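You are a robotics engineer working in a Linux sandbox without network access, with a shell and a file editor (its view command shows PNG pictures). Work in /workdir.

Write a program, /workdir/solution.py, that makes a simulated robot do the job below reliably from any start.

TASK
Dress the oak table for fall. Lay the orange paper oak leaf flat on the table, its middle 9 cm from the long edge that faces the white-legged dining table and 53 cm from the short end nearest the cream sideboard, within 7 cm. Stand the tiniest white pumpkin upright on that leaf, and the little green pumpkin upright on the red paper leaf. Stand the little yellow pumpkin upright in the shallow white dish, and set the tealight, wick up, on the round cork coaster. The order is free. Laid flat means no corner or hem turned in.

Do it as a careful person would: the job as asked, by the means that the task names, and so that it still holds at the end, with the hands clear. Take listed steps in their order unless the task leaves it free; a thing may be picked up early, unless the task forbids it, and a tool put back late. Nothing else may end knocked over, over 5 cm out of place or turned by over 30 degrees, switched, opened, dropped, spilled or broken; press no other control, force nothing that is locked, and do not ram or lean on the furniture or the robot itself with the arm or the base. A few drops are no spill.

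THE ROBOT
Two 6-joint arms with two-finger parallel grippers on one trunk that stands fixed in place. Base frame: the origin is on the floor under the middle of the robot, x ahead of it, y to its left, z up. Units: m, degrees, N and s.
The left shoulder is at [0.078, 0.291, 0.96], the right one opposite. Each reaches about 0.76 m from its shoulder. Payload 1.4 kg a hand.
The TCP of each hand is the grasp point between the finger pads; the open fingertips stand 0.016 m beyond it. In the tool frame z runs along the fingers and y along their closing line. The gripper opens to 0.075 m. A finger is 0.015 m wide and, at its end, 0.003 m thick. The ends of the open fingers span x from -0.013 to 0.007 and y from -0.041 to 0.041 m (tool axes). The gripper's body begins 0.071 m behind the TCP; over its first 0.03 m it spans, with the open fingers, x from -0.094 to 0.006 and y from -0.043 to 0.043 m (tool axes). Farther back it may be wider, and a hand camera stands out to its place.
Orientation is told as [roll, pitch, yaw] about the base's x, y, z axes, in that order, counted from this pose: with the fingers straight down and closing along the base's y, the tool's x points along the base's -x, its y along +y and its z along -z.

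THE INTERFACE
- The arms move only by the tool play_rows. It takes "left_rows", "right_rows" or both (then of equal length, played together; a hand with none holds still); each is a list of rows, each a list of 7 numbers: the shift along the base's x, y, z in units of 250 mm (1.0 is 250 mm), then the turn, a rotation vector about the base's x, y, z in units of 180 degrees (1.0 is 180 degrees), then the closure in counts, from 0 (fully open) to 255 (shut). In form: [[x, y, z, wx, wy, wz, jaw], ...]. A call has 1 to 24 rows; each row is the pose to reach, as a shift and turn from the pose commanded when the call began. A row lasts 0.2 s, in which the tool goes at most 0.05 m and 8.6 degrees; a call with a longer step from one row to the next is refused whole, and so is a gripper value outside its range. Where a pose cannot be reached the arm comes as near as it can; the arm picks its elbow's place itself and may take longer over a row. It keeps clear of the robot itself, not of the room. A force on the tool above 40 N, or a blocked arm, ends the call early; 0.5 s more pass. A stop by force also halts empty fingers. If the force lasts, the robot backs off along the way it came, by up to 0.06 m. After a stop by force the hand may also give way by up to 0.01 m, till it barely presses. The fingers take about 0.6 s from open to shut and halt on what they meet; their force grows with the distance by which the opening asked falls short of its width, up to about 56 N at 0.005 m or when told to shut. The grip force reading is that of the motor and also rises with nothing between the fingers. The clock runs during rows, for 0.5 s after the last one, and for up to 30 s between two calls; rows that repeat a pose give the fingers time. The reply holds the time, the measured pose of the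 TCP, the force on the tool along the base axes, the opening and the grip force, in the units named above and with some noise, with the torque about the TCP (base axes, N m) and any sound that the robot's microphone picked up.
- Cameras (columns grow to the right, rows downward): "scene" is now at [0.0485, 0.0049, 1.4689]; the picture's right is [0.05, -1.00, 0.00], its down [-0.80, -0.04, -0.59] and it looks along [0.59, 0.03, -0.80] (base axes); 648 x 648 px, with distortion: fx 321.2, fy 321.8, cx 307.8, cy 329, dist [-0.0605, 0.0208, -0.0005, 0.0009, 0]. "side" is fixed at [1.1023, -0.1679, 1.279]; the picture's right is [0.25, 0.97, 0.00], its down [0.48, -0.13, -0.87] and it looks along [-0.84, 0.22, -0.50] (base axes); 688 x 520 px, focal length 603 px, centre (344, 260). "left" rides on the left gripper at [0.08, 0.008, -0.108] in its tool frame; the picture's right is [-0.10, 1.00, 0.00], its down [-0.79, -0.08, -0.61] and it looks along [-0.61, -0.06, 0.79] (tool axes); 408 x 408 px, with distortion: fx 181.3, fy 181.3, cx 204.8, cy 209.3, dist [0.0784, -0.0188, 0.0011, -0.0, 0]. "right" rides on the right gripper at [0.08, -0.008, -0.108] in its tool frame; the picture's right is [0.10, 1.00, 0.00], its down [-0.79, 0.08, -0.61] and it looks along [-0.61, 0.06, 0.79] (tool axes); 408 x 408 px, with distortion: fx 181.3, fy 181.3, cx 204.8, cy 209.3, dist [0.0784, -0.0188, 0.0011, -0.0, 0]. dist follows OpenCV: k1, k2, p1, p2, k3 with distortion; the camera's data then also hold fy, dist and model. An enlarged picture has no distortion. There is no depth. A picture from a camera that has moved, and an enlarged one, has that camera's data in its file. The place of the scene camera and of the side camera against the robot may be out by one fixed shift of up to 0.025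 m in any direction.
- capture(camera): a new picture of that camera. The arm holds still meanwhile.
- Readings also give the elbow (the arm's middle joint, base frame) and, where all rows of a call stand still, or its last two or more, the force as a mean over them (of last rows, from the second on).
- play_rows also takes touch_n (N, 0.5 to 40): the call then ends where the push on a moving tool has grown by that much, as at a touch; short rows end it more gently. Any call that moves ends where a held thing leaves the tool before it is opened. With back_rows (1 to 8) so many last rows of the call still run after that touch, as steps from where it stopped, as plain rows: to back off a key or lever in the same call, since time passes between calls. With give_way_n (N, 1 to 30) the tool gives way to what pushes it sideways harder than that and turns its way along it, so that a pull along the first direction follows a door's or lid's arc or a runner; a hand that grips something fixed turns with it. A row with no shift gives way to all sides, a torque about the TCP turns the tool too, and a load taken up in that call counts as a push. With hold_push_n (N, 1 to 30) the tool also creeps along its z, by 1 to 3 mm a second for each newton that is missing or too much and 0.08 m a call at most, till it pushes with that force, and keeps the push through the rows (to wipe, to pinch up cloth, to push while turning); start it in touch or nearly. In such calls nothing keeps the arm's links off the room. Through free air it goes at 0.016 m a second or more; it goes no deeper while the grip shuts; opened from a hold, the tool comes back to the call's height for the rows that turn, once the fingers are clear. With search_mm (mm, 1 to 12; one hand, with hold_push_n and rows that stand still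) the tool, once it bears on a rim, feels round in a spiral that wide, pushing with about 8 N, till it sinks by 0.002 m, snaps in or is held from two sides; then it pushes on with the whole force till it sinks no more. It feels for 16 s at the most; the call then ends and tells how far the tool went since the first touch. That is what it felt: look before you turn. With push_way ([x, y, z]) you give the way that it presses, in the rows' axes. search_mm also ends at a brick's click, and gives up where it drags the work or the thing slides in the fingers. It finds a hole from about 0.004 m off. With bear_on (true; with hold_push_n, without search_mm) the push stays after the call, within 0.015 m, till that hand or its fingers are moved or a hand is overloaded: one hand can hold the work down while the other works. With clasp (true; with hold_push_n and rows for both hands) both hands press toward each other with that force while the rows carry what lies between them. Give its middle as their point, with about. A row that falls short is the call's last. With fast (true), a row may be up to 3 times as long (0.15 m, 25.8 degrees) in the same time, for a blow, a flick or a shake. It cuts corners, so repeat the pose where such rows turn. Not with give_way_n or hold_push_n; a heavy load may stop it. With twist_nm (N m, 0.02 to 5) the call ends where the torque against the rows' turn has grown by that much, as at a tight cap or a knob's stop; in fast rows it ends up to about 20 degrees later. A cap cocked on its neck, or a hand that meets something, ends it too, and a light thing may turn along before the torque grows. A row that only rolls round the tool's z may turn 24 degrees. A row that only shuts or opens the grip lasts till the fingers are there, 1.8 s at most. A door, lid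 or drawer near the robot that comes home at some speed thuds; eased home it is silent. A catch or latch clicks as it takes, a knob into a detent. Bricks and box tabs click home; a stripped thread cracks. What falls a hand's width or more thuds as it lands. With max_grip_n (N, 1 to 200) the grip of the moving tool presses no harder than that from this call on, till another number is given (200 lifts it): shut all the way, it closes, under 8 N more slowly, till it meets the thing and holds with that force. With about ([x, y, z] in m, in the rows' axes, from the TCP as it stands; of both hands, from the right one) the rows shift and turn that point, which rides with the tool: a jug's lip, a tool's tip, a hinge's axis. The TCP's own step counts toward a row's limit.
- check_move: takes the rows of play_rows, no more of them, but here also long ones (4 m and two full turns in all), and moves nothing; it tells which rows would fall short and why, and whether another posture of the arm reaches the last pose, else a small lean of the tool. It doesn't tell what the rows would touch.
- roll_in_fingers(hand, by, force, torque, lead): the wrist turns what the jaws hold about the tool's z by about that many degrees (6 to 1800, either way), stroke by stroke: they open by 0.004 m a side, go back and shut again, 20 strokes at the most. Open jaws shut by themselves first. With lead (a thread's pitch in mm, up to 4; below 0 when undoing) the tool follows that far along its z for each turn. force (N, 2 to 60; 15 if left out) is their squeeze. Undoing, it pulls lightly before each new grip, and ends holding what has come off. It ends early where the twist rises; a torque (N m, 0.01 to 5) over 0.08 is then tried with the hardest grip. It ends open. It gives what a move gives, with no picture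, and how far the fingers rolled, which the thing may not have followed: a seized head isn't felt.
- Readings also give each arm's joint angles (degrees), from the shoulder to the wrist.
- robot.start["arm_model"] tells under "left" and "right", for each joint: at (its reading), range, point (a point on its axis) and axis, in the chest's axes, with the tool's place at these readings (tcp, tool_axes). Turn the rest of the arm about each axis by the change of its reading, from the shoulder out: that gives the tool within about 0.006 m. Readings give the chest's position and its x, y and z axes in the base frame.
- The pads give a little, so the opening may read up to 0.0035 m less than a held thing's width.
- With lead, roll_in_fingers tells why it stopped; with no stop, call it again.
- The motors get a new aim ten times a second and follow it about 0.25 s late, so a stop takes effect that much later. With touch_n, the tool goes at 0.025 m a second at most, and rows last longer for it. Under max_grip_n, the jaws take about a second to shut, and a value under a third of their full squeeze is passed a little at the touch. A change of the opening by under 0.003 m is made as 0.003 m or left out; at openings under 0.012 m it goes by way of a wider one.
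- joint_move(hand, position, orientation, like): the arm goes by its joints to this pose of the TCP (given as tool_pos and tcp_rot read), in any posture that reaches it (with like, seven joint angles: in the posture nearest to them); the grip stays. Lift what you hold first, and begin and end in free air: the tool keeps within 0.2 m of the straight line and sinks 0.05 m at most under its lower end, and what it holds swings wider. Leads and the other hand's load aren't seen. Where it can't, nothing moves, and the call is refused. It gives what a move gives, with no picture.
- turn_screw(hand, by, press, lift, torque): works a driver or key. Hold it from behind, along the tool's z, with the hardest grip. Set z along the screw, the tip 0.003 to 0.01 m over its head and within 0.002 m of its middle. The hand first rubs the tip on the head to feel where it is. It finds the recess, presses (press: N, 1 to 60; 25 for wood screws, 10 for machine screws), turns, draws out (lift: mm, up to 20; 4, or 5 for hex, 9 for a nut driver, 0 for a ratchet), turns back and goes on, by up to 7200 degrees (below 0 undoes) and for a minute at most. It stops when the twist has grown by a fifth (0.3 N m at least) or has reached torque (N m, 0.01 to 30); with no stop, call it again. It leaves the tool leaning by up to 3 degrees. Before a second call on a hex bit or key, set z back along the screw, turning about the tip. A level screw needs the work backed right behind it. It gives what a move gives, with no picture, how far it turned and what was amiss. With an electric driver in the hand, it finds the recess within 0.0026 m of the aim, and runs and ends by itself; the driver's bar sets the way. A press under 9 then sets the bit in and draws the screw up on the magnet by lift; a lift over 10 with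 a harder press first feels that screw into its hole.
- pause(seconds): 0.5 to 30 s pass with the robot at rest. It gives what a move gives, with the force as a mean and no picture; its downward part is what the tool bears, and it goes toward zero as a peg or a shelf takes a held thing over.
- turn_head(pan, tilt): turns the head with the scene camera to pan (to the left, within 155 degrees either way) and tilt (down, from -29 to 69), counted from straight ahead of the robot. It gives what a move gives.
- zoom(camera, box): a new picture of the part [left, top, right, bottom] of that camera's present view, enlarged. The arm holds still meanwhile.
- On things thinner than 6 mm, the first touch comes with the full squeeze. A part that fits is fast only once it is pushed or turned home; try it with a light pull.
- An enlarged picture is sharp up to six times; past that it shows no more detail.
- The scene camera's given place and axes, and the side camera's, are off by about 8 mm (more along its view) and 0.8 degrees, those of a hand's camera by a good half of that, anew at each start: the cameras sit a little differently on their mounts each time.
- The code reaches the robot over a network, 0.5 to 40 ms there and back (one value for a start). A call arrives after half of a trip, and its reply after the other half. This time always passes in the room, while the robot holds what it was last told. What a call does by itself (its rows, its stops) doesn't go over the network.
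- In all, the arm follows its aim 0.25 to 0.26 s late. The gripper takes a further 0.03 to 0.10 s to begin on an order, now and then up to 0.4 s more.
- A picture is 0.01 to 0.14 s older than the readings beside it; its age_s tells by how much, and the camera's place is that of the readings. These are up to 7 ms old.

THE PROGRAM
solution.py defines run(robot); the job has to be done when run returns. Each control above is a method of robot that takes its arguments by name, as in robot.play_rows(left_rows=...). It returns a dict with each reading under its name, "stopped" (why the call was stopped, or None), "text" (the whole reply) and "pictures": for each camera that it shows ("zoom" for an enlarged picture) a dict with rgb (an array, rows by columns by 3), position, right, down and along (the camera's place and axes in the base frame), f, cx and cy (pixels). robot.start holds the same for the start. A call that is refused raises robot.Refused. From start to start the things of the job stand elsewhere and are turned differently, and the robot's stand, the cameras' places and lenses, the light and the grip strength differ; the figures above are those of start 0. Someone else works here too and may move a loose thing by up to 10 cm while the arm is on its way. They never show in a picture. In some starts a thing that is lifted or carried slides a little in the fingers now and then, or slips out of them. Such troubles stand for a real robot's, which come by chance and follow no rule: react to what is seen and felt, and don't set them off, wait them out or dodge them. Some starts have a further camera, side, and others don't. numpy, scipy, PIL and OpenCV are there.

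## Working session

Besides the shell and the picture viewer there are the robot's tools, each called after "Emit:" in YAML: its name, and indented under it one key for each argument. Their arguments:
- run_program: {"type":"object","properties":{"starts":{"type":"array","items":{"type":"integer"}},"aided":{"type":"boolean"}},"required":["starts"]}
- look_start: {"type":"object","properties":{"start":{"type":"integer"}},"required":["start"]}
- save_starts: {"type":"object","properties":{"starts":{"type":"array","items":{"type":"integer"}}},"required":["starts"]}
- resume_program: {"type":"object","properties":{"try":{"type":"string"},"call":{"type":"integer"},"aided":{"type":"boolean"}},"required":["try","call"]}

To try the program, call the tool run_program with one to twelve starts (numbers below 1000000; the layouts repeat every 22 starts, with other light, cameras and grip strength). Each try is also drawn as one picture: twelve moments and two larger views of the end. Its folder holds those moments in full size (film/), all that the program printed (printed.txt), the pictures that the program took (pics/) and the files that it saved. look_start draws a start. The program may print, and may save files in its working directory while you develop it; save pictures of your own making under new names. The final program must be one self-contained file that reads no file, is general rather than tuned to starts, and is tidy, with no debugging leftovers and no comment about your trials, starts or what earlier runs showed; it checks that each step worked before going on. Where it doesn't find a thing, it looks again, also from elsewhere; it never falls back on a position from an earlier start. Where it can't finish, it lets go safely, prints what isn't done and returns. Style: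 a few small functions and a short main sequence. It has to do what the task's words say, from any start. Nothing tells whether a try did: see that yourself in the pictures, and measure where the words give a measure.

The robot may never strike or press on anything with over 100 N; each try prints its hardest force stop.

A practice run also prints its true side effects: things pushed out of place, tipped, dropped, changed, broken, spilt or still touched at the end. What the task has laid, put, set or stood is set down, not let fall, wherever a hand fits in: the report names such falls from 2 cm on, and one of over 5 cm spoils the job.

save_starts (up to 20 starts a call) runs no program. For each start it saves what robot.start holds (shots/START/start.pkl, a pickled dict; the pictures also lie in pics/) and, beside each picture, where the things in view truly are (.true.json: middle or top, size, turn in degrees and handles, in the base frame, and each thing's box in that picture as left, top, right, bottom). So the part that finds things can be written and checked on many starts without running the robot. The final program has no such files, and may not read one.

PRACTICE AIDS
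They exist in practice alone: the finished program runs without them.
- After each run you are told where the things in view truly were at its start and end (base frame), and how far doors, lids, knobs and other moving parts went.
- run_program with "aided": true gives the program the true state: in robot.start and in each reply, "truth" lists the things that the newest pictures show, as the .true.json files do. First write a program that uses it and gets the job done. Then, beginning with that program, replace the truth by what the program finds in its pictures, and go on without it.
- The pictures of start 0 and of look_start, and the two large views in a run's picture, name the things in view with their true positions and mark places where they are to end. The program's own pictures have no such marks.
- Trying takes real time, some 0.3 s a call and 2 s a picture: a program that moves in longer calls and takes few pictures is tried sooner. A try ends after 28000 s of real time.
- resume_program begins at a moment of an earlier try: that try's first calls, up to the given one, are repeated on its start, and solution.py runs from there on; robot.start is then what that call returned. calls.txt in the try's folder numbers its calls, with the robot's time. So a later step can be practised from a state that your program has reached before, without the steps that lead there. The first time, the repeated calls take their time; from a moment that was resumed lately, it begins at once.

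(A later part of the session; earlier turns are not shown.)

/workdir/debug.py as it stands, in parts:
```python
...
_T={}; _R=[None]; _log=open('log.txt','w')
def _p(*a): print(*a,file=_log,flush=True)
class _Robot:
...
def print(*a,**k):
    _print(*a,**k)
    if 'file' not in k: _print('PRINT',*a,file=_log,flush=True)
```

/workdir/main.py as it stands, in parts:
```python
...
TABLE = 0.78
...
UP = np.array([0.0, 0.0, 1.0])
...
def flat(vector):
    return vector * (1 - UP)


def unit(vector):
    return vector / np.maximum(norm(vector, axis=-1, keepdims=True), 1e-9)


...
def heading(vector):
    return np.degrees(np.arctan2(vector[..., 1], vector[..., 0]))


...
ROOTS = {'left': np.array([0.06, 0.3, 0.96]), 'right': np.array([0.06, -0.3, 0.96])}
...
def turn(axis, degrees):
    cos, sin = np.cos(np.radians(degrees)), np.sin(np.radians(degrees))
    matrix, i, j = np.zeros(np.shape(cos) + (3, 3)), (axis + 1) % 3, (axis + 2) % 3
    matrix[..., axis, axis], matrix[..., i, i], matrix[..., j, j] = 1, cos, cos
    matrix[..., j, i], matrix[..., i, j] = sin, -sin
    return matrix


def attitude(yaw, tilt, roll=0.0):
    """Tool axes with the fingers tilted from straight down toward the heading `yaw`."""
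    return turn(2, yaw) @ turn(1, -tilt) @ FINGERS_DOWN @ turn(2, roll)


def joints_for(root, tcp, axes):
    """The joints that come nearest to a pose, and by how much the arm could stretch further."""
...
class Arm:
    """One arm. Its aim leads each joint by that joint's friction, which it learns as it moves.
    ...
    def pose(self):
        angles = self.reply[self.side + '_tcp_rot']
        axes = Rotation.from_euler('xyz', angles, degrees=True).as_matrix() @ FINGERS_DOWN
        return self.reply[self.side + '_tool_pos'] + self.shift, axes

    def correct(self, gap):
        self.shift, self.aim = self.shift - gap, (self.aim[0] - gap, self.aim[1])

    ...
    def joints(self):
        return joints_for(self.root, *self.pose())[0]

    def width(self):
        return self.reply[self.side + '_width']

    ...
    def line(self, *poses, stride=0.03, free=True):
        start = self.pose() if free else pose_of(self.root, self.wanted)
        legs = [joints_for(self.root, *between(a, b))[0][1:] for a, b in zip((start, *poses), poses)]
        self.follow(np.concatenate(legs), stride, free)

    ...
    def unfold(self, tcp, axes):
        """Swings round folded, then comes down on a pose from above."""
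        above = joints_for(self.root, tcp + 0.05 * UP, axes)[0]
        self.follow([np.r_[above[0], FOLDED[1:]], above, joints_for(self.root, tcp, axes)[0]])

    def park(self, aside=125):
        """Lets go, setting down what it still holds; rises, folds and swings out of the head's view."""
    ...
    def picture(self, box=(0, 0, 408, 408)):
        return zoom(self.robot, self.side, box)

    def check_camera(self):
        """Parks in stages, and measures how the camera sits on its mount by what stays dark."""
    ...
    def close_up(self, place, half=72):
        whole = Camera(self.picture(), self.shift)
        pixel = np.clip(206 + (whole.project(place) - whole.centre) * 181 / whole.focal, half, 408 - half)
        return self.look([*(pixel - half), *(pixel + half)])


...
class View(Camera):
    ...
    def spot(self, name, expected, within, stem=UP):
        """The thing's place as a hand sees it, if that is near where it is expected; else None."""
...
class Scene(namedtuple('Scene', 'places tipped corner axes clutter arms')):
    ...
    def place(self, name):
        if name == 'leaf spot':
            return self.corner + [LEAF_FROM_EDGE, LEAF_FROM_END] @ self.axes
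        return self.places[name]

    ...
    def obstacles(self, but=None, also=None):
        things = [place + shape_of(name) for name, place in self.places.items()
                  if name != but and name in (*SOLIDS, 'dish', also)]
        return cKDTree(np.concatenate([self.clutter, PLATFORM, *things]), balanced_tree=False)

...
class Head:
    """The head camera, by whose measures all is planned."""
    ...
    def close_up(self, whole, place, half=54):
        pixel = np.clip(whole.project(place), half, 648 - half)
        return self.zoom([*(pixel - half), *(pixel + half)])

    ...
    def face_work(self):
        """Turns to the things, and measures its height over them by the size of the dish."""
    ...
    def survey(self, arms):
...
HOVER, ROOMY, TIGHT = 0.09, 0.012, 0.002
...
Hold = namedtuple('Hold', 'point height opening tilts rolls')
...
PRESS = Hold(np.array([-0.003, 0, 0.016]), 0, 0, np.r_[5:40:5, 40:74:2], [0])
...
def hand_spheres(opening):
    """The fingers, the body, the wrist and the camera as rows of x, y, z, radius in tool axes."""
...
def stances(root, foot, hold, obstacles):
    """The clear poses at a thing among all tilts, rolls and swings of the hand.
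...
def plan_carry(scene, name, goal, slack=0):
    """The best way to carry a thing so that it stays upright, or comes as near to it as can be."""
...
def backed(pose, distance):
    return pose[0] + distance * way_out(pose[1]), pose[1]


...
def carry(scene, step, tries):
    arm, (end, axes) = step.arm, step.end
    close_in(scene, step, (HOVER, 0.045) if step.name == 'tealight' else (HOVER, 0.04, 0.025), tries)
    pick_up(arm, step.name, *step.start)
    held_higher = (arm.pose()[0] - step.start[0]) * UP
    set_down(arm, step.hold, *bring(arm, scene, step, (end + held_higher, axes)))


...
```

View /workdir/view/a.png

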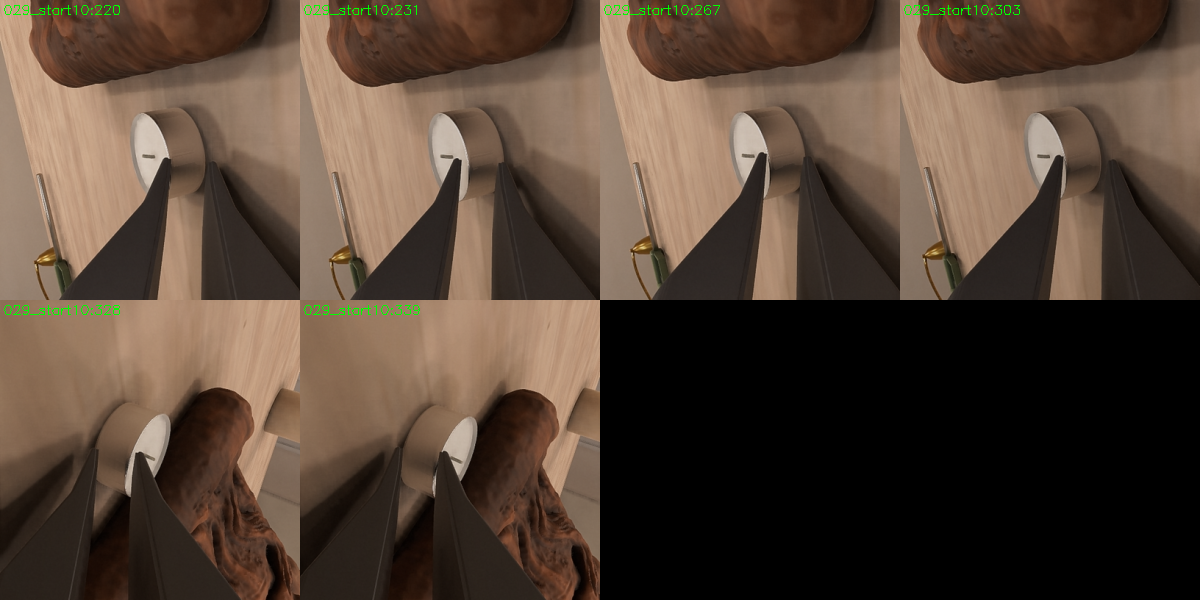

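```bash
cd /workdir && cat > exp_rake.py <<'EOF'


def run(robot):
    robot=_R[0]=_Robot(robot)
    head,arms=Head(robot),[Arm(robot,s) for s in ROOTS]; arm=arms[1]
    arms[0].park(); arm.check_camera(); head.face_work(); sc=head.survey(arms); place=sc.place('tealight'); T0=_T['tealight'][0].copy()
    def here(): return place+flat(_T['tealight'][0]-T0)
    ob=sc.obstacles(but='tealight')
    for tilt,roll,w,over,press in CONF:
        S=stances(arm.root,flat(here())+TABLE*UP,Hold(PRESS.point,.017,w,[tilt],[roll,-roll]),ob)
        if not len(S.tcp): _p('RES none',tilt,roll); continue
        axes=S.axes[S.merit.argmax()]; out=unit(flat(axes[:,2])); P=np.array([-.003+.008*abs(np.cos(np.radians(roll))),np.sign(axes[2,1])*w/2,.016])
        def top(): return here()-axes@P-(.019-over)*out
        arm.opening=w
        arm.unfold(*backed((top(),axes),HOVER))
        for back in (HOVER,.05):
            arm.line(backed((top(),axes),back),stride=.015)
            seen=arm.close_up(here()).spot('tealight',here(),.075)
            if seen is not None: arm.correct(seen-here())
        for k in range(2):
            arm.line((top()+.035*UP-.01*out,axes),stride=.012)
            seen=arm.close_up(here()).spot('tealight',here(),.03)
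            if seen is not None: arm.correct(seen-here())
            far=top(); A=here(); z0=far[2]
            arm.line((far+.005*UP-.012*out,axes),(far+.005*UP,axes),stride=.004); arm.picture(); B=here()
            arm.line((far-press*UP,axes),stride=.004,free=False); p=arm.pose()[0]; arm.close_up(here())
            arm.line((far-press*UP-.010*out,axes),stride=.003,free=False); q=arm.pose()[0]
            arm.line((far+.028*UP-.010*out,axes),stride=.012); arm.picture()
            _p(f'RES {robot.n} tilt {tilt} roll {roll} w {arm.width()*1000:.1f} press {press*1000:.0f} over {((p-far)@out+over)*1000:.1f} pushed {(B-A)@out*1000:.1f} z {(p[2]-z0)*1000:.1f} {(q[2]-z0)*1000:.1f} pulled {(p-q)@out*1000:.1f} gain {(A-here())@out*1000:.1f} side {np.cross(out,here()-A)[2]*1000:.1f} dist {norm(flat(here()-arm.root))*1000:.0f}',_T['tealight'][1])
        arm.line(backed(arm.pose(),HOVER),stride=.012)
        arm.park()
CONF=[(25,0,0,.019,.008),(50,0,0,.012,.008),(58,30,0,.012,.008),(58,30,.012,.010,.008),(60,90,.010,.006,.008),(60,60,.012,.007,.008),(50,90,.012,.008,.008),(50,90,0,.019,.008)]
EOF
cat main.py debug.py exp_rake.py > solution.py
```

```text
(no output)
```

Emit:
run_program:
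  starts: [0]
  aided: true

```text
start 0: the program ran to its end; ended at 330 s after 269 calls; force stops 0; side effects: none; picture: runs/030_start0/film.png
truly, at the start (base frame, m): paper oak leaf middle [0.424, -0.299, 0.78], its own corners [[0.509, -0.343, 0.78], [0.404, -0.233, 0.78], [0.36, -0.301, 0.78], [0.448, -0.361, 0.78]], 100% lying open; table edge near the pumpkin candle top [0.42, -0.12, 0.78], turned 180.0 degrees; tiny white pumpkin middle [0.453, 0.013, 0.806], turned -94.0 degrees; tealight middle [0.683, -0.103, 0.788], turned -140.0 degrees; coaster top [0.66, 0.05, 0.786], turned 180.0 degrees; little green pumpkin middle [0.675, 0.156, 0.813], turned 115.0 degrees; red paper leaf middle [0.615, 0.29, 0.78], its own corners [[0.708, 0.31, 0.78], [0.556, 0.325, 0.78], [0.568, 0.246, 0.78], [0.672, 0.256, 0.78]], 100% lying open; little yellow pumpkin middle [0.447, 0.357, 0.811], turned 5.0 degrees; candle dish top [0.43, 0.17, 0.786], turned 180.0 degrees; white candle dish middle [0.43, 0.17, 0.79], turned 180.0 degrees; coaster middle [0.66, 0.05, 0.783], turned 180.0 degrees
truly, at the end (base frame, m): paper oak leaf middle [0.424, -0.299, 0.78], its own corners [[0.509, -0.343, 0.78], [0.404, -0.233, 0.78], [0.36, -0.301, 0.78], [0.448, -0.361, 0.78]], 100% lying open; table edge near the pumpkin candle top [0.42, -0.12, 0.78], turned 180.0 degrees; tiny white pumpkin middle [0.453, 0.013, 0.806], turned -94.0 degrees; tealight middle [0.697, -0.104, 0.788], turned -140.0 degrees; coaster top [0.66, 0.05, 0.786], turned 180.0 degrees; little green pumpkin middle [0.675, 0.156, 0.813], turned 115.0 degrees; red paper leaf middle [0.615, 0.29, 0.78], its own corners [[0.708, 0.31, 0.78], [0.556, 0.325, 0.78], [0.568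, 0.246, 0.78], [0.672, 0.256, 0.78]], 100% lying open; little yellow pumpkin middle [0.447, 0.357, 0.811], turned 5.0 degrees; candle dish top [0.43, 0.17, 0.786], turned 180.0 degrees
truly, parts that move: lighter trigger slides from 0 (shut) to 9 (open) mm: -0 at the start, -0 to -0 on the way, -0 at the end; lighter gas slider slides from 0 (shut) to 12 (open) mm: 0 at the start, 0 to 0 on the way, 0 at the end
```

```bash
cd /workdir && grep -E "RES|STOP" runs/030_start0/log.txt | cut -c1-170
```

```text
RES none 25 0
RES 44 tilt 50 roll 0 w 0.0 press 8 over 16.8 pushed 0.0 z 0.4 -1.0 pulled 10.6 gain 0.0 side 0.0 dist 648 0
RES 55 tilt 50 roll 0 w 0.0 press 8 over 15.5 pushed 0.0 z -0.4 0.4 pulled 7.0 gain 0.0 side 0.0 dist 649 0
RES 80 tilt 58 roll 30 w 0.4 press 8 over 17.5 pushed 0.0 z 3.1 3.5 pulled 8.4 gain 0.0 side 0.0 dist 651 0
RES 91 tilt 58 roll 30 w 0.4 press 8 over 17.5 pushed 0.0 z 1.6 1.8 pulled 10.2 gain 0.0 side 0.0 dist 650 0
RES 116 tilt 58 roll 30 w 13.5 press 8 over 14.2 pushed 0.0 z 1.2 -1.2 pulled 10.6 gain -0.9 side -0.5 dist 652 0
RES 127 tilt 58 roll 30 w 13.5 press 8 over 14.0 pushed 0.0 z 0.3 -2.1 pulled 10.4 gain -0.5 side 0.9 dist 653 0
RES 150 tilt 60 roll 90 w 9.2 press 8 over 6.5 pushed 0.0 z -4.4 -7.2 pulled 9.0 gain -2.0 side 0.4 dist 650 0
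RES 161 tilt 60 roll 90 w 9.2 press 8 over 6.1 pushed 0.0 z -5.5 -7.3 pulled 8.3 gain -3.1 side -0.3 dist 654 0
RES 184 tilt 60 roll 60 w 12.1 press 8 over 9.7 pushed 0.0 z 1.1 -2.5 pulled 9.1 gain -3.7 side 1.9 dist 658 0
RES 195 tilt 60 roll 60 w 12.1 press 8 over 9.4 pushed 0.0 z -2.0 -3.6 pulled 9.3 gain -4.1 side -0.1 dist 661 0
RES 218 tilt 50 roll 90 w 12.1 press 8 over 10.5 pushed 0.0 z -2.0 -7.3 pulled 11.2 gain 0.0 side 0.0 dist 660 0
RES 229 tilt 50 roll 90 w 12.1 press 8 over 9.2 pushed 0.0 z -4.1 -7.7 pulled 10.4 gain 0.0 side 0.0 dist 661 0
RES 252 tilt 50 roll 90 w 0.4 press 8 over 21.5 pushed 1.0 z -1.7 -0.6 pulled 8.6 gain 0.0 side 0.0 dist 659 0
RES 263 tilt 50 roll 90 w 0.4 press 8 over 20.5 pushed 0.0 z -2.4 -1.6 pulled 7.6 gain -0.1 side -1.0 dist 659 0
```

```bash
cd /workdir; sed -n '/^def plan_sweep/,/^def /p' old4.py; grep -n -i "sweep" old4.py | cut -c1-160
```

```text
(no output)
```

```bash
cd /workdir && cat > /tmp/r.py <<'EOF'
import main as M, numpy as np
from main import *
M.SPAN=.5155
sp=hand_spheres(0); root=np.array([0,0,.96])
for roll in (50,60,65,70,75,80,90):
    out=[]
    for tilt in (62,64,66,68,70,72,74):
        best=0
        for swing in range(-24,25,3):
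            ax=attitude(swing,tilt,roll); P=np.array([.005,-np.sign(ax[2,1])*.003,.016])
            d=np.arange(.7,.8,.0005); tcp=np.c_[d,0*d,0*d+TABLE+.012]-ax@P
            r=d[joints_for(root,tcp,np.broadcast_to(ax,(len(d),3,3)))[1]>=0]
            if len(r) and r.max()>best: best,sw=r.max(),swing
        z=(tcp[0]+sp[:,:3]@ax.T)[:,2]-sp[:,3]-TABLE
        box=np.array([[x,y,-.071] for x in (-.094,.006) for y in (-.043,.043)]); zb=(tcp[0]+box@ax.T)[:,2].min()-TABLE
        out.append(f'{tilt}: {best*1000:.0f} ({z[sp[:,2]<-.03].min()*1000:3.0f},{zb*1000:3.0f})')
    print(roll,sw,' '.join(out))
EOF
PYTHONPATH=. python3 /tmp/r.py
```

```text
Traceback (most recent call last):
  File "/tmp/r.py", line 1, in <module>
    import main as M, numpy as np
  File "/workdir/main.py", line 9, in <module>
    import cv2
ModuleNotFoundError: No module named 'cv2'
```

```bash
cd /workdir && (echo "import sys; sys.path.insert(0,'/workdir')"; cat /tmp/r.py) > /tmp/r2.py; python3 /tmp/r2.py
```

```text
50 -12 62: 749 ( 11, 25) 64: 754 (  6, 22) 66: 758 (  1, 19) 68: 762 ( -4, 16) 70: 766 (-10, 12) 72: 769 (-15,  9) 74: 772 (-20,  6)
60 -15 62: 753 ( 20, 22) 64: 758 ( 16, 19) 66: 762 ( 11, 15) 68: 765 (  6, 12) 70: 769 (  1,  9) 72: 771 ( -4,  5) 74: 774 ( -9,  2)
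65 -15 62: 755 ( 25, 20) 64: 759 ( 21, 17) 66: 763 ( 16, 14) 68: 767 ( 12, 11) 70: 770 (  7,  7) 72: 773 (  2,  4) 74: 775 ( -3,  1)
70 -15 62: 757 ( 26, 19) 64: 761 ( 24, 16) 66: 765 ( 22, 13) 68: 768 ( 17,  9) 70: 771 ( 13,  6) 72: 774 (  8,  3) 74: 776 (  3, -0)
75 -15 62: 759 ( 25, 19) 64: 763 ( 23, 15) 66: 767 ( 20, 12) 68: 770 ( 16,  9) 70: 773 ( 13,  5) 72: 775 (  9,  2) 74: 777 (  6, -1)
80 -18 62: 761 ( 24, 18) 64: 765 ( 22, 15) 66: 768 ( 18, 11) 68: 771 ( 15,  8) 70: 774 ( 11,  5) 72: 776 (  8,  1) 74: 777 (  4, -2)
90 -18 62: 765 ( 23, 18) 64: 768 ( 19, 14) 66: 771 ( 16, 11) 68: 774 ( 12,  8) 70: 776 (  8,  4) 72: 777 (  5,  1) 74: 778 (  1, -2)
```

```bash
cd /workdir && cat > exp_rake.py <<'EOF'


def run(robot):
    global SPAN
    SPAN=.515
    robot=_R[0]=_Robot(robot)
    head,arms=Head(robot),[Arm(robot,s) for s in ROOTS]; arm=arms[1]
    arms[0].park(); arm.check_camera(); head.face_work(); sc=head.survey(arms); place=sc.place('tealight'); T0=_T['tealight'][0].copy()
    def here(): return place+flat(_T['tealight'][0]-T0)
    def dists(): return [round(norm(flat(_T['tealight'][0]-r))*1000) for r in ROOTS.values()]
    for tilt,roll,swing,deep,way in CONF:
        s=-np.sign(roll); P=np.array([.005,0,.016])
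        def pose(side,up):
            h=heading(here()-arm.root)+np.degrees(s*side/.77); axes=attitude(h+s*swing,tilt,roll); out=turn(2,h)[:,0]
            t=flat(arm.root)+.8*out+(here()[2]+up)*UP-axes@P
            for _ in range(6): t=t+joints_for(arm.root,t,axes)[1]*out
            t=t-max(0,norm(flat(t+axes@P-arm.root))-norm(flat(here()-arm.root))-.02)*out
            return t,axes
        arm.opening=0
        arm.unfold(*backed(pose(-.03,0),HOVER))
        for back in (HOVER,.05):
            arm.line(backed(pose(-.03,0),back),stride=.015)
            seen=arm.close_up(here()).spot('tealight',here(),.06)
            if seen is not None: arm.correct(seen-here())
        arm.line(pose(-.03,.025),stride=.01)
        seen=arm.close_up(here()).spot('tealight',here(),.03)
        if seen is not None: arm.correct(seen-here())
        A=here(); poses=[pose(x,-deep) for x in np.arange(-.03,way,.015)]
        for p in poses:
            arm.line(p,stride=.004,free=False); arm.close_up(here()); t,a=arm.pose()
            _p(f'RES {robot.n} tilt {tilt} roll {roll} over {(norm(flat(t+a@P-arm.root))-norm(flat(here()-arm.root)))*1000:.1f} z {((t+a@P)[2]-here()[2])*1000:.1f} moved',((here()-A)*1000)[:2],dists(),_T['tealight'][1])
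        arm.line(backed(arm.pose(),HOVER),stride=.012)
        arm.park()
CONF=[(70,-68,15,.005,.07)]
EOF
cat main.py debug.py exp_rake.py > solution.py; grep -n -E "STEP" runs/016_start10/log.txt | cut -c1-140
```

```text
20:[49 61s] STEP carry green pumpkin left room 24 tilt 15 roll 0 from [558.  171.4 808.2] to [477.5 329.5 780. ]
46:[83 107s] STEP carry yellow pumpkin left room 16 tilt 20 roll 0 from [336.  244.4 810.7] to [433.2 111.1 786. ]
72:[115 157s] STEP slide oak leaf right room 7 tilt 46 roll 0 from [ 726.9 -213.7  789. ] to [ 639.9 -111.7  780. ]
87:[135 195s] STEP slide oak leaf right room 7 tilt 48 roll 0 from [ 731.1 -206.7  788.5] to [ 640.3 -111.3  780. ]
102:[155 232s] STEP carry white pumpkin right room 24 tilt 40 roll 0 from [602.  -23.  801.9] to [ 654.  -116.8  780. ]
128:[189 281s] STEP slide tealight right room 10 tilt 66 roll -90 from [753.8 -16.  804.2] to [565.5 -23.2 780. ]
147:[218 330s] STEP slide tealight right room 12 tilt 62 roll -90 from [750.1 -29.6 805.3] to [582.9 -16.6 780. ]
172:[250 382s] STEP slide tealight right room 13 tilt 64 roll -90 from [750.3 -24.3 804.4] to [562.2 -31.9 780. ]
197:[285 436s] STEP slide tealight right room 12 tilt 64 roll -90 from [751.2 -24.3 804.7] to [584.2 -11.3 780. ]
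222:[317 488s] STEP slide tealight right room 13 tilt 64 roll -90 from [750.7 -24.2 804.4] to [562.2 -31.8 780. ]
243:[346 537s] STEP slide tealight right room 13 tilt 64 roll -90 from [750.6 -25.4 804.4] to [562.4 -33.2 780. ]
268:[379 590s] STEP slide tealight right room 13 tilt 64 roll -90 from [751.2 -24.8 804.4] to [562.9 -32.5 780. ]
285:[404 636s] STEP slide tealight right room 13 tilt 64 roll -90 from [751.1 -24.9 804.6] to [562.7 -32.5 780. ]
```

Emit:
resume_program:
  try: "016_start10"
  call: 148
  aided: true

```text
start 10: the program crashed; ended at 278 s after 46 calls; force stops 1, the hardest at 40 N; side effects: none; picture: runs/031_start10/film.png
truly, at the start (base frame, m): paper oak leaf middle [0.759, -0.229, 0.78], its own corners [[0.849, -0.201, 0.78], [0.698, -0.197, 0.78], [0.715, -0.276, 0.78], [0.819, -0.256, 0.78]], 100% lying open; table edge near the pumpkin candle top [0.629, -0.106, 0.78], turned -135.0 degrees; tiny white pumpkin middle [0.606, -0.025, 0.806], turned 36.0 degrees; tealight middle [0.774, -0.011, 0.788], turned -38.0 degrees; coaster top [0.679, 0.184, 0.786], turned -135.0 degrees; little green pumpkin middle [0.563, 0.16, 0.813], turned 131.0 degrees; red paper leaf middle [0.477, 0.322, 0.78], its own corners [[0.529, 0.402, 0.78], [0.411, 0.305, 0.78], [0.476, 0.257, 0.78], [0.541, 0.338, 0.78]], 100% lying open; little yellow pumpkin middle [0.335, 0.238, 0.811], turned 122.0 degrees; candle dish top [0.431, 0.106, 0.786], turned -135.0 degrees; white candle dish middle [0.431, 0.106, 0.79], turned -135.0 degrees; coaster middle [0.679, 0.184, 0.783], turned -135.0 degrees
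truly, at the end (base frame, m): paper oak leaf middle [0.657, -0.12, 0.78], its own corners [[0.748, -0.092, 0.78], [0.597, -0.087, 0.78], [0.613, -0.166, 0.78], [0.717, -0.148, 0.78]], 100% lying open; tiny white pumpkin middle [0.606, -0.025, 0.806], turned 36.0 degrees; tealight middle [0.779, 0.006, 0.788], turned -43.0 degrees; coaster top [0.679, 0.184, 0.786], turned -135.0 degrees; little green pumpkin middle [0.481, 0.322, 0.813], turned 156.0 degrees; red paper leaf middle [0.478, 0.322, 0.78], its own corners [[0.529, 0.402, 0.78], [0.411, 0.305, 0.78], [0.476, 0.257, 0.78], [0.541, 0.338, 0.78]], 100% lying open; little yellow pumpkin middle [0.431, 0.105, 0.817], turned 177.0 degrees; candle dish top [0.431, 0.106, 0.786], turned -135.0 degrees; coaster middle [0.679, 0.184, 0.783], turned -135.0 degrees; brown carved bookend middle [0.906, -0.123, 0.878], turned -135.0 degrees; thin coverless book middle [1.003, -0.215, 0.865], turned -135.0 degrees; white candle dish middle [0.431, 0.106, 0.79], turned -135.0 degrees; glue-stained coverless book middle [1.024, -0.234, 0.86], turned -135.0 degrees; blue pumpkin lid middle [0.866, -0.378, 0.822], turned -171.0 degrees; tall coverless book middle [1.046, -0.259, 0.864], turned -135.0 degrees; short pale coverless book middle [1.067, -0.279, 0.854], turned -135.0 degrees
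Traceback (most recent call last):
  File "solution.py", line 1214, in run
    arm.line(p,stride=.004,free=False); arm.close_up(here()); t,a=arm.pose()
    ~~~~~~~~^^^^^^^^^^^^^^^^^^^^^^^^^^
  File "solution.py", line 233, in line
    self.follow(np.concatenate(legs), stride, free)
    ~~~~~~~~~~~^^^^^^^^^^^^^^^^^^^^^^^^^^^^^^^^^^^^
  File "solution.py", line 1153, in g
    r=f(*a,**k); after(r,*a,**k); return r
  File "solution.py", line 223, in follow
    self.play(path[1:] + self.friction * ways)
    ~~~~~~~~~^^^^^^^^^^^^^^^^^^^^^^^^^^^^^^^^^
  File "solution.py", line 207, in play
    raise Trouble(f'the {self.side} arm {self.reply["stopped"]}')
<run_path>.Trouble: the right arm stopped in row 4 (right hand): the force on the tool passed its limit at 40 N (the readings are from after the stop); the commanded pose is now the measured one
```

```bash
cd /workdir && grep -E "RES|STOP|spot" runs/031_start10/log.txt | cut -c1-170
```

```text
[29 259s]   spot tealight (array([ 0.9, 16.1, 17.1]), 'dz 17.3', 'vs true', array([-5.,  1.]))
[32 261s]   spot tealight (array([-0.4,  2. , -0.9]), 'dz -0.8', 'vs true', array([ -6., -13.]))
[36 271s]   spot tealight (array([ 9.1,  2.7, -0.1]), 'dz -0.0', 'vs true', array([  4., -13.]))
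RES 39 tilt 70 roll -68 over -1.7 z -3.6 moved [0. 0.] [779, 770] 0
RES 42 tilt 70 roll -68 over -8.7 z -12.5 moved [1. 8.] [777, 774] 0
RES 45 tilt 70 roll -68 over -13.2 z -5.6 moved [ 4. 16.] [776, 780] 0
  STOPPED 46 stopped in row 4 (right hand): the force on the tool passed its limit at 40 N (the reading
```

```bash
cd /workdir && grep -v -E "stem|survey" runs/022_start10/log.txt | cut -c1-165 | sed -n '8,62p'
```

```text
[13 294s]    move z 840.9 err [0.1 0.6 1.1] dq [0.08, -0.29, 0.7, -0.8, -0.21, 0.07] F [-14.1, -5.0, 3.4] w 0.5
[14 295s]    touch z 823.8 err [1.7 1.6 4. ] dq [0.13, 0.27, -0.5, -0.86, -0.27, 0.04] F [3.0, 2.3, -0.4] w 0.5
[16 297s]    touch z 824.6 err [0.3 2.  4.8] dq [0.19, -0.42, 0.37, -0.65, -0.22, 0.05] F [15.4, 5.7, -4.3] w 0.5
[18 298s]    touch z 817.2 err [-0.4  0.5 -2.6] dq [0.08, 0.29, -0.08, -0.11, -0.15, -0.04] F [8.4, 3.3, -3.0] w 0.5
[20 299s]    touch z 818.2 err [-0.3  0.5 -1.6] dq [0.08, 0.19, -0.11, 0.03, -0.14, -0.04] F [8.0, 2.8, -2.7] w 0.5
[22 300s]    move z 845.4 err [-2.3 -0.3 -2.8] dq [0.07, -0.27, 0.96, -0.38, -0.13, -0.03] F [7.2, 2.6, -3.1] w 0.5
[23 302s]    move z 854.0 err [-0.6  0.3 -0.1] dq [0.0, -0.12, 0.15, 0.07, 0.17, -0.28] F [-8.6, -2.8, 2.4] w 0.5
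[24 302s]   spot tealight (array([-0.9, -3.3,  0.1]), 'dz 24.4', 'vs true', array([-10.,   5.])) q [0.58]
[25 303s]    move z 847.3 err [2.2 0.6 7.9] dq [-0.05, -0.17, -0.25, -0.89, 0.19, 0.17] F [-6.1, -2.4, 1.6] w 0.5
[26 305s]    touch z 821.4 err [-0.7  2.   2. ] dq [0.15, -0.73, 1.81, -1.89, 0.07, 0.14] F [-13.7, -5.6, 5.2] w 0.5
[28 306s]    touch z 823.8 err [1.  0.9 4.4] dq [-0.01, -0.14, 0.03, -0.69, 0.21, 0.08] F [6.2, 1.8, -2.5] w 0.5
[30 309s]    touch z 824.0 err [1.2 2.1 4.6] dq [0.09, 0.05, -0.33, -0.62, 0.12, 0.11] F [13.0, 5.5, -4.3] w 0.5
[32 311s]    touch z 817.3 err [-0.3 -0.  -2.1] dq [-0.05, 0.26, -0.09, -0.07, 0.24, 0.02] F [10.2, 3.7, -4.5] w 0.5
[34 312s]    move z 846.0 err [-1.  -1.7 -1.3] dq [-0.1, -0.29, 0.56, 0.13, 0.02, 0.13] F [4.1, 1.8, -3.2] w 0.5
[35 313s]    move z 854.0 err [-1.1 -0.7 -0.2] dq [-0.06, -0.4, 0.65, -0.05, 0.18, -0.28] F [-11.3, -4.3, 3.9] w 0.5
[36 313s]   spot tealight (array([ 0.5, -0.7, -3.7]), 'dz 20.7', 'vs true', array([-10.,   4.])) q [0.58]
[37 314s]    move z 827.7 err [-3.6 -1.5 -8. ] dq [0.02, -0.86, 2.71, -0.85, -0.16, -0.09] F [-14.5, -5.6, 3.1] w 0.5
[38 316s]    touch z 821.5 err [3.2 1.2 9.8] dq [0.04, -0.14, -0.08, -1.88, -0.16, -0.06] F [-11.3, -4.2, 3.6] w 0.5
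[40 317s]    touch z 816.0 err [1.6 1.1 4.3] dq [0.05, 0.08, -0.65, -0.03, -0.05, -0.02] F [11.5, 3.5, -3.3] w 0.5
[42 318s]    touch z 823.4 err [ 2.5  1.2 11.7] dq [0.04, -0.7, 0.42, -1.62, -0.07, -0.09] F [7.6, 3.3, -2.9] w 0.5
[44 320s]    touch z 813.2 err [-0.4 -0.2  1.5] dq [0.0, -0.33, 0.41, -0.18, -0.03, -0.1] F [8.2, 2.9, -4.0] w 0.5
[46 321s]    move z 842.0 err [-1.6 -0.9 -1.2] dq [-0.05, -0.34, 0.7, -0.07, 0.11, -0.14] F [7.2, 2.2, -3.0] w 0.5
[47 322s]    move z 849.2 err [-0.4 -0.6 -1.8] dq [-0.03, 0.01, 0.24, -0.05, -0.01, 0.13] F [-13.9, -5.0, 2.9] w 0.5
[48 322s]   spot tealight (array([ 0.8, -0.4, -1.6]), 'dz 19.1', 'vs true', array([-9.,  4.])) q [0.67]
[49 323s]    move z 837.6 err [0.1 0.7 3. ] dq [0.07, -0.57, 0.95, -0.88, -0.08, 0.22] F [-16.3, -6.0, 4.3] w 0.5
[50 325s]    touch z 821.7 err [2.  2.2 7.1] dq [0.13, -0.23, 0.36, -1.83, -0.12, 0.06] F [-9.3, -2.7, 3.8] w 0.5
[52 326s]    touch z 823.8 err [2.3 1.4 9.2] dq [0.05, -0.49, 0.39, -1.61, -0.04, 0.02] F [10.5, 4.3, -2.9] w 0.5
[54 328s]    touch z 823.5 err [3.1 1.7 8.9] dq [0.05, -0.1, -0.27, -1.43, -0.04, 0.02] F [8.5, 2.7, -3.0] w 0.5
[56 330s]    touch z 811.3 err [-1.5 -0.2 -3.3] dq [0.03, 0.08, 0.49, -0.36, -0.02, 0.02] F [5.7, 2.4, -2.7] w 0.5
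[58 332s]    move z 838.4 err [-1.  -0.9 -2.9] dq [-0.05, 0.04, 0.36, -0.1, 0.06, -0.01] F [6.8, 2.8, -2.9] w 0.5
[59 332s]    move z 847.7 err [-0.6 -0.2 -1.7] dq [0.02, -0.03, 0.37, -0.23, -0.06, 0.03] F [-13.2, -4.2, 2.9] w 0.5
[60 332s]   spot tealight (array([-0.1, -0.4,  0.1]), 'dz 19.2', 'vs true', array([-9.,  4.])) q [0.62]
[61 334s]    move z 847.8 err [ 3.5  1.6 13.1] dq [0.05, -0.29, -0.71, -0.9, -0.09, 0.04] F [-12.7, -5.7, 3.1] w 0.5
[62 335s]    touch z 822.0 err [2.  1.4 7.3] dq [0.07, -0.33, 0.25, -1.33, -0.11, 0.07] F [-10.0, -3.4, 2.8] w 0.5
[64 337s]    touch z 824.3 err [2.  1.3 9.6] dq [0.06, -0.63, 0.04, -0.51, -0.09, 0.08] F [10.8, 4.5, -2.6] w 0.5
[66 338s]    touch z 823.9 err [2.6 2.  9.2] dq [0.1, -0.27, -0.16, -1.18, -0.1, 0.16] F [9.2, 3.3, -2.5] w 0.5
[68 339s]    touch z 814.7 err [0.1 0.4 0. ] dq [0.03, 0.1, 0.11, -0.51, -0.04, 0.11] F [6.1, 2.0, -2.5] w 0.5
[70 340s]    move z 842.8 err [-1.1 -0.  -1.9] dq [0.01, -0.02, 0.35, -0.13, 0.08, 0.09] F [6.3, 2.8, -3.2] w 0.5
[71 341s]    move z 846.2 err [-1.8  0.7 -3.3] dq [0.12, -0.08, 0.65, -0.27, -0.11, -0.04] F [-15.7, -4.9, 3.3] w 0.5
[72 341s]   spot tealight (array([ 1.2, -0. , -1.6]), 'dz 17.6', 'vs true', array([-8.,  4.])) q [0.58]
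[73 343s]    move z 841.6 err [1.7 1.  8.5] dq [0.03, -0.77, 0.88, -1.51, -0.02, -0.07] F [-3.9, -1.1, 1.3] w 0.5
[74 344s]    touch z 821.7 err [2.4 2.  5.6] dq [0.1, 0.25, -0.38, -1.47, -0.08, -0.05] F [-13.1, -4.0, 4.3] w 0.5
[76 345s]    touch z 823.3 err [1.5 1.5 7.2] dq [0.08, -0.32, -0.39, 0.02, -0.05, -0.02] F [13.0, 5.0, -3.7] w 0.5
[78 347s]    touch z 823.9 err [1.  1.3 7.8] dq [0.05, -0.61, 0.54, -1.13, 0.1, -0.0] F [9.4, 3.9, -2.7] w 0.5
[80 348s]    touch z 819.5 err [-0.9  0.9  3.4] dq [0.08, -0.55, 0.91, -0.96, 0.05, -0.06] F [8.0, 2.7, -3.2] w 0.5
[82 349s]    move z 842.7 err [-2.7 -1.2 -6.8] dq [0.03, 0.02, 0.58, 0.5, -0.18, 0.04] F [2.5, 0.4, -2.1] w 0.5
[83 350s]    move z 850.0 err [ 0.  -0.6  2.1] dq [-0.07, -0.42, 0.85, -0.93, 0.12, 0.03] F [-12.2, -3.9, 2.2] w 0.5
[84 350s]   spot tealight (array([-4.9,  1.7,  6.4]), 'dz 24.1', 'vs true', array([-13.,   5.])) q [0.58]
[85 352s]    move z 842.1 err [0.4 0.1 2.5] dq [-0.07, -0.41, 0.8, -1.0, 0.3, -0.06] F [-6.5, -2.2, 1.7] w 0.5
[86 353s]    touch z 823.7 err [2.7 0.2 4.1] dq [-0.11, 0.6, -1.03, -0.88, 0.23, -0.07] F [-12.3, -5.6, 2.7] w 0.5
[88 354s]    touch z 828.0 err [ 2.1 -0.4  8.4] dq [-0.15, -0.56, 0.1, -0.54, 0.27, -0.07] F [10.6, 3.4, -2.5] w 0.5
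[90 356s]    touch z 824.2 err [ 0.9 -0.5  4.6] dq [-0.13, -0.4, 0.49, -0.9, 0.3, 0.04] F [7.9, 3.2, -2.7] w 0.5
[92 357s]    touch z 823.9 err [ 1.6 -0.3  4.3] dq [-0.14, -0.14, 0.02, -0.68, 0.31, 0.03] F [7.4, 2.8, -2.7] w 0.5
[94 358s]    move z 855.8 err [ 0.2 -1.7  1.9] dq [-0.11, -0.38, 0.3, 0.08, -0.09, -0.07] F [-8.9, -2.8, -0.4] w 0.5
[95 359s]    move z 854.6 err [-0.5 -0.2 -0.3] dq [-0.05, -0.2, 0.59, -0.5, 0.2, 0.12] F [-15.1, -5.9, 2.7] w 0.5
```

```bash
cd /workdir && ls runs/022_start10 | tr '\n' ' '; cut -c1-200 runs/022_start10/printed.txt | head -12; f=$(ls runs/022_start10/*.py 2>/dev/null | head -1); [ -n "$f" ] && tail -32 $f | cut -c1-210
```

```text
calls.txt film film.png log.txt pics printed.txt solution.py T 66 0.008 0.004 D 0.770 over 3 gap [-9.  8. 24.] z -4 out 2 press [0. 0.] 13/0/z1 26/0/z-7 38/0/z-6
T 68 0.008 0.002 D 0.770 over 8 gap [-10.   5.  24.] z -6 out -0 press [0. 0.] 11/1/z2 22/2/z3 36/2/z-4
T 68 0.012 0.004 D 0.768 over 8 gap [-10.   4.  21.] z -2 out 3 press [0. 0.] 14/0/z-6 25/3/z2 40/5/z-8
T 66 0.008 0.002 D 0.763 over 11 gap [-9.  4. 19.] z -1 out 3 press [0. 0.] 12/0/z2 23/2/z2 40/2/z-10
T 66 0.008 0.004 D 0.761 over 13 gap [-9.  4. 19.] z -1 out 2 press [0. 0.] 12/0/z2 23/2/z2 38/5/z-7
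T 66 0.005 0.004 D 0.756 over 17 gap [-8.  4. 18.] z 1 out 3 press [0. 0.] 13/0/z2 25/1/z2 39/3/z-2
T 66 0.008 0.004 D 0.753 over 24 gap [-13.   5.  24.] z -4 out 3 press [0. 0.] 13/0/z4 26/1/z1 37/4/z0
T 64 0.008 0.004 D 0.749 over 24 gap [-13.   8.  22.] z -3 out 3 press [0. 0.] 13/0/z2 25/3/z2 37/5/z2
    _print(*a,**k)
    if 'file' not in k: _print('PRINT',*a,file=_log,flush=True)




def run(robot):
    robot=_R[0]=_Robot(robot)
    arms={s:Arm(robot,s) for s in SHOULDERS}; robot.turn_head(pan=15,tilt=54); robot.zoom(camera='scene',box=[0,0,648,648])
    side='right'; arm=arms[side]; arm.restate_aim(); arm.opening=0; S=SHOULDERS[side]; first=True; gap=np.array([-.008,.005,.02])
    for tilt,roll,swing,press,stride in TESTS:
        T=_T['tealight'][0].copy(); T[2]=TABLE+.015
        axes=attitude(heading(T-S)+swing,tilt,roll); out=unit(flat(axes[:,2]))
        def best():
            for over in np.arange(.03,-.03,-.001):
                if joints_for(side,T+gap+out*over+(.002-press)*UP-axes@[-.003,0,.016],axes)[1]>0: break
            return over
        pose=lambda up=0: (T+gap+out*best()+(.002+up)*UP-axes@[-.003,0,.016],axes)
        if first: arm.unfold(*backed(pose(),HOVER))
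        for back in (HOVER,.05,.03)[0 if first else 2:]:
            arm.line(backed(pose(),back),stride=.015); seen=arm.look().spot('tealight',T+gap,.05)
            if seen is not None: gap=seen-T
        first=False
        arm.line(pose(.012),stride=.008); arm.line(pose(-press),stride=.006,free=False); arm.picture()
        t0=_T['tealight'][0].copy(); p0=arm.pose()[0]; rec=[]
        for pull in (.012,.024,.036):
            arm.line((pose(-press)[0]-pull*out,axes),stride=stride,free=False); arm.picture(); d=_T['tealight'][0]-t0; f=arm.pose()[0]-p0
            rec.append(f'{-f@out*1000:.0f}/{-d@out*1000:.0f}/z{f[2]*1000:.0f}')
        arm.line((arm.pose()[0]+.03*UP,axes),stride=.012)
        _print('T',tilt,press,stride,f'D {norm(flat(T-S)):.3f} over {best()*1000:.0f} gap',(gap*1000).round(),f'z {(p0-pose()[0])[2]*1000:.0f} out {(p0-pose()[0])@out*1000:.0f}','press',(t0-T)[:2]*1000,*rec)
    arm.park(); robot.zoom(camera='scene',box=[0,0,648,648])
TESTS=[(66,90,-5,.008,.004),(68,90,-5,.008,.002),(68,90,-5,.012,.004),(66,90,-5,.008,.002),(66,90,-5,.008,.004),(66,90,-5,.005,.004),(66,90,-5,.008,.004),(64,90,-5,.008,.004)]
```

```bash
cd /workdir && cat > exp_rake.py <<'EOF'


def run(robot):
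    global SPAN
    robot=_R[0]=_Robot(robot)
    head,arms=Head(robot),[Arm(robot,s) for s in ROOTS]; arm=arms[1]
    arms[0].park(); arm.check_camera(); head.face_work(); sc=head.survey(arms); place=sc.place('tealight'); T0=_T['tealight'][0].copy()
    def here(): return place+flat(_T['tealight'][0]-T0)
    def dists(): return [round(norm(flat(_T['tealight'][0]-r))*1000,1) for r in ROOTS.values()]
    P=np.array([0,0,.016]); first=True
    for tilt,roll,swing,spans in CONF:
        s=-np.sign(roll)
        def pose(span,up):
            h=heading(here()-arm.root); axes=attitude(h+s*swing,tilt,roll); out=turn(2,h)[:,0]
            t=flat(arm.root)+.8*out+(here()[2]+up)*UP-axes@P
            for _ in range(6): t=t+(joints_for(arm.root,t,axes)[1]-SPAN+span)*out
            return t,axes
        arm.opening=0; SPAN=.516
        if first: arm.unfold(*backed(pose(.5,0),HOVER))
        for back in (HOVER,.04)[not first:]:
            arm.line(backed(pose(.49,0),back),stride=.015)
            seen=arm.close_up(here()).spot('tealight',here(),.06)
            if seen is not None: arm.correct(seen-here())
        first=False
        arm.line(pose(.48,-.006),stride=.01)
        for sp in spans:
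            p=pose(sp,-.006); arm.line(p,stride=.003,free=False); arm.reply=robot.pause(seconds=1); arm.picture(); t,a=arm.pose()
            _p(f'RES {robot.n} tilt {tilt} swing {swing} span {sp} elbow {arm.joints()[2]:.1f} tip {norm(flat(t+a@P-arm.root))*1000:.1f} z {((t+a@P)[2]-here()[2])*1000:.1f} armD {norm(flat(here()-arm.root))*1000:.1f} true tip',dists()[1]-19,_T['tealight'][1])
        arm.line(pose(.49,0),stride=.01)
    arm.line(backed(arm.pose(),HOVER),stride=.012)
    arm.park()
CONF=[(68,-90,15,(.495,.5,.504,.508,.511,.513,.515)),(72,-90,15,(.508,.511,.513,.515)),(76,-90,15,(.511,.513,.515))]
EOF
cat main.py debug.py exp_rake.py > solution.py
```

```text
(no output)
```

Emit:
resume_program:
  try: "016_start10"
  call: 148
  aided: true

```text
start 10: the program crashed; ended at 263 s after 33 calls; force stops 0; side effects: tiny pumpkin is still touched; picture: runs/032_start10/film.png
truly, at the start (base frame, m): paper oak leaf middle [0.759, -0.229, 0.78], its own corners [[0.849, -0.201, 0.78], [0.698, -0.197, 0.78], [0.715, -0.276, 0.78], [0.819, -0.256, 0.78]], 100% lying open; table edge near the pumpkin candle top [0.629, -0.106, 0.78], turned -135.0 degrees; tiny white pumpkin middle [0.606, -0.025, 0.806], turned 36.0 degrees; tealight middle [0.774, -0.011, 0.788], turned -38.0 degrees; coaster top [0.679, 0.184, 0.786], turned -135.0 degrees; little green pumpkin middle [0.563, 0.16, 0.813], turned 131.0 degrees; red paper leaf middle [0.477, 0.322, 0.78], its own corners [[0.529, 0.402, 0.78], [0.411, 0.305, 0.78], [0.476, 0.257, 0.78], [0.541, 0.338, 0.78]], 100% lying open; little yellow pumpkin middle [0.335, 0.238, 0.811], turned 122.0 degrees; candle dish top [0.431, 0.106, 0.786], turned -135.0 degrees; white candle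 dish middle [0.431, 0.106, 0.79], turned -135.0 degrees; coaster middle [0.679, 0.184, 0.783], turned -135.0 degrees
truly, at the end (base frame, m): paper oak leaf middle [0.657, -0.12, 0.78], its own corners [[0.748, -0.092, 0.78], [0.597, -0.087, 0.78], [0.613, -0.166, 0.78], [0.717, -0.148, 0.78]], 100% lying open; tiny white pumpkin middle [0.613, -0.02, 0.81], turned 36.0 degrees; tealight middle [0.774, -0.011, 0.788], turned -38.0 degrees; coaster top [0.679, 0.184, 0.786], turned -135.0 degrees; little green pumpkin middle [0.481, 0.322, 0.813], turned 156.0 degrees; red paper leaf middle [0.478, 0.322, 0.78], its own corners [[0.529, 0.402, 0.78], [0.411, 0.305, 0.78], [0.476, 0.257, 0.78], [0.541, 0.338, 0.78]], 100% lying open; little yellow pumpkin middle [0.431, 0.105, 0.817], turned 177.0 degrees; candle dish top [0.431, 0.106, 0.786], turned -135.0 degrees; brown carved bookend middle [0.906, -0.123, 0.878], turned -135.0 degrees; coaster middle [0.679, 0.184, 0.783], turned -135.0 degrees; thin coverless book middle [1.003, -0.215, 0.865], turned -135.0 degrees; glue-stained coverless book middle [1.024, -0.234, 0.86], turned -135.0 degrees; white candle dish middle [0.431, 0.106, 0.79], turned -135.0 degrees; blue pumpkin lid middle [0.866, -0.378, 0.822], turned -171.0 degrees; tall coverless book middle [1.046, -0.259, 0.864], turned -135.0 degrees; short pale coverless book middle [1.067, -0.279, 0.854], turned -135.0 degrees
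Traceback (most recent call last):
  File "solution.py", line 1209, in run
    arm.line(pose(.48,-.006),stride=.01)
    ~~~~~~~~^^^^^^^^^^^^^^^^^^^^^^^^^^^^
  File "solution.py", line 233, in line
    self.follow(np.concatenate(legs), stride, free)
    ~~~~~~~~~~~^^^^^^^^^^^^^^^^^^^^^^^^^^^^^^^^^^^^
  File "solution.py", line 1153, in g
    r=f(*a,**k); after(r,*a,**k); return r
  File "solution.py", line 226, in follow
    raise Trouble(f'the {self.side} arm has fallen short')
<run_path>.Trouble: the right arm has fallen short
```

```bash
cd /workdir && grep -E "RES|STOP|spot" runs/032_start10/log.txt | cut -c1-170
```

```text
[29 260s]   spot tealight (array([ 0.4, 16. , 21.7]), 'dz 21.8', 'vs true', array([-5.,  1.]))
[32 261s]   spot tealight (array([-1.1, -0.5, -2. ]), 'dz -1.8', 'vs true', array([ -6., -16.]))
```

```bash
cd /workdir && python3 - <<'EOF'
s=open('exp_rake.py').read()
s=s.replace("    def here():","""    if norm(sc.place('white pumpkin')[:2]-[.56,.11])>.04:
        arms[0].check_camera(); st=plan_carry(sc._replace(arms=arms[:1]),'white pumpkin',np.array([.56,.11,TABLE])); carry(sc,st,1); st.arm.park(); _p('RES parked',robot.n)
    def here():""",1)
open('exp_rake.py','w').write(s)
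EOF
cat main.py debug.py exp_rake.py > solution.py
```

```text
(no output)
```

Emit:
resume_program:
  try: "016_start10"
  call: 148
  aided: true

```text
start 10: the program ran to its end; ended at 420 s after 130 calls; force stops 0; side effects: none; picture: runs/033_start10/film.png
truly, at the start (base frame, m): paper oak leaf middle [0.759, -0.229, 0.78], its own corners [[0.849, -0.201, 0.78], [0.698, -0.197, 0.78], [0.715, -0.276, 0.78], [0.819, -0.256, 0.78]], 100% lying open; table edge near the pumpkin candle top [0.629, -0.106, 0.78], turned -135.0 degrees; tiny white pumpkin middle [0.606, -0.025, 0.806], turned 36.0 degrees; tealight middle [0.774, -0.011, 0.788], turned -38.0 degrees; coaster top [0.679, 0.184, 0.786], turned -135.0 degrees; little green pumpkin middle [0.563, 0.16, 0.813], turned 131.0 degrees; red paper leaf middle [0.477, 0.322, 0.78], its own corners [[0.529, 0.402, 0.78], [0.411, 0.305, 0.78], [0.476, 0.257, 0.78], [0.541, 0.338, 0.78]], 100% lying open; little yellow pumpkin middle [0.335, 0.238, 0.811], turned 122.0 degrees; candle dish top [0.431, 0.106, 0.786], turned -135.0 degrees; white candle dish middle [0.431, 0.106, 0.79], turned -135.0 degrees; coaster middle [0.679, 0.184, 0.783], turned -135.0 degrees
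truly, at the end (base frame, m): paper oak leaf middle [0.657, -0.12, 0.78], its own corners [[0.748, -0.092, 0.78], [0.597, -0.087, 0.78], [0.613, -0.166, 0.78], [0.717, -0.148, 0.78]], 100% lying open; table edge near the pumpkin candle top [0.629, -0.106, 0.78], turned -135.0 degrees; tiny white pumpkin middle [0.57, 0.125, 0.806], turned 29.0 degrees; tealight middle [0.796, 0.004, 0.788], turned -43.0 degrees; coaster top [0.679, 0.184, 0.786], turned -135.0 degrees; little green pumpkin middle [0.481, 0.322, 0.813], turned 156.0 degrees; red paper leaf middle [0.478, 0.322, 0.78], its own corners [[0.529, 0.402, 0.78], [0.411, 0.305, 0.78], [0.476, 0.257, 0.78], [0.541, 0.338, 0.78]], 100% lying open; little yellow pumpkin middle [0.431, 0.105, 0.817], turned 177.0 degrees; candle dish top [0.431, 0.106, 0.786], turned -135.0 degrees
```

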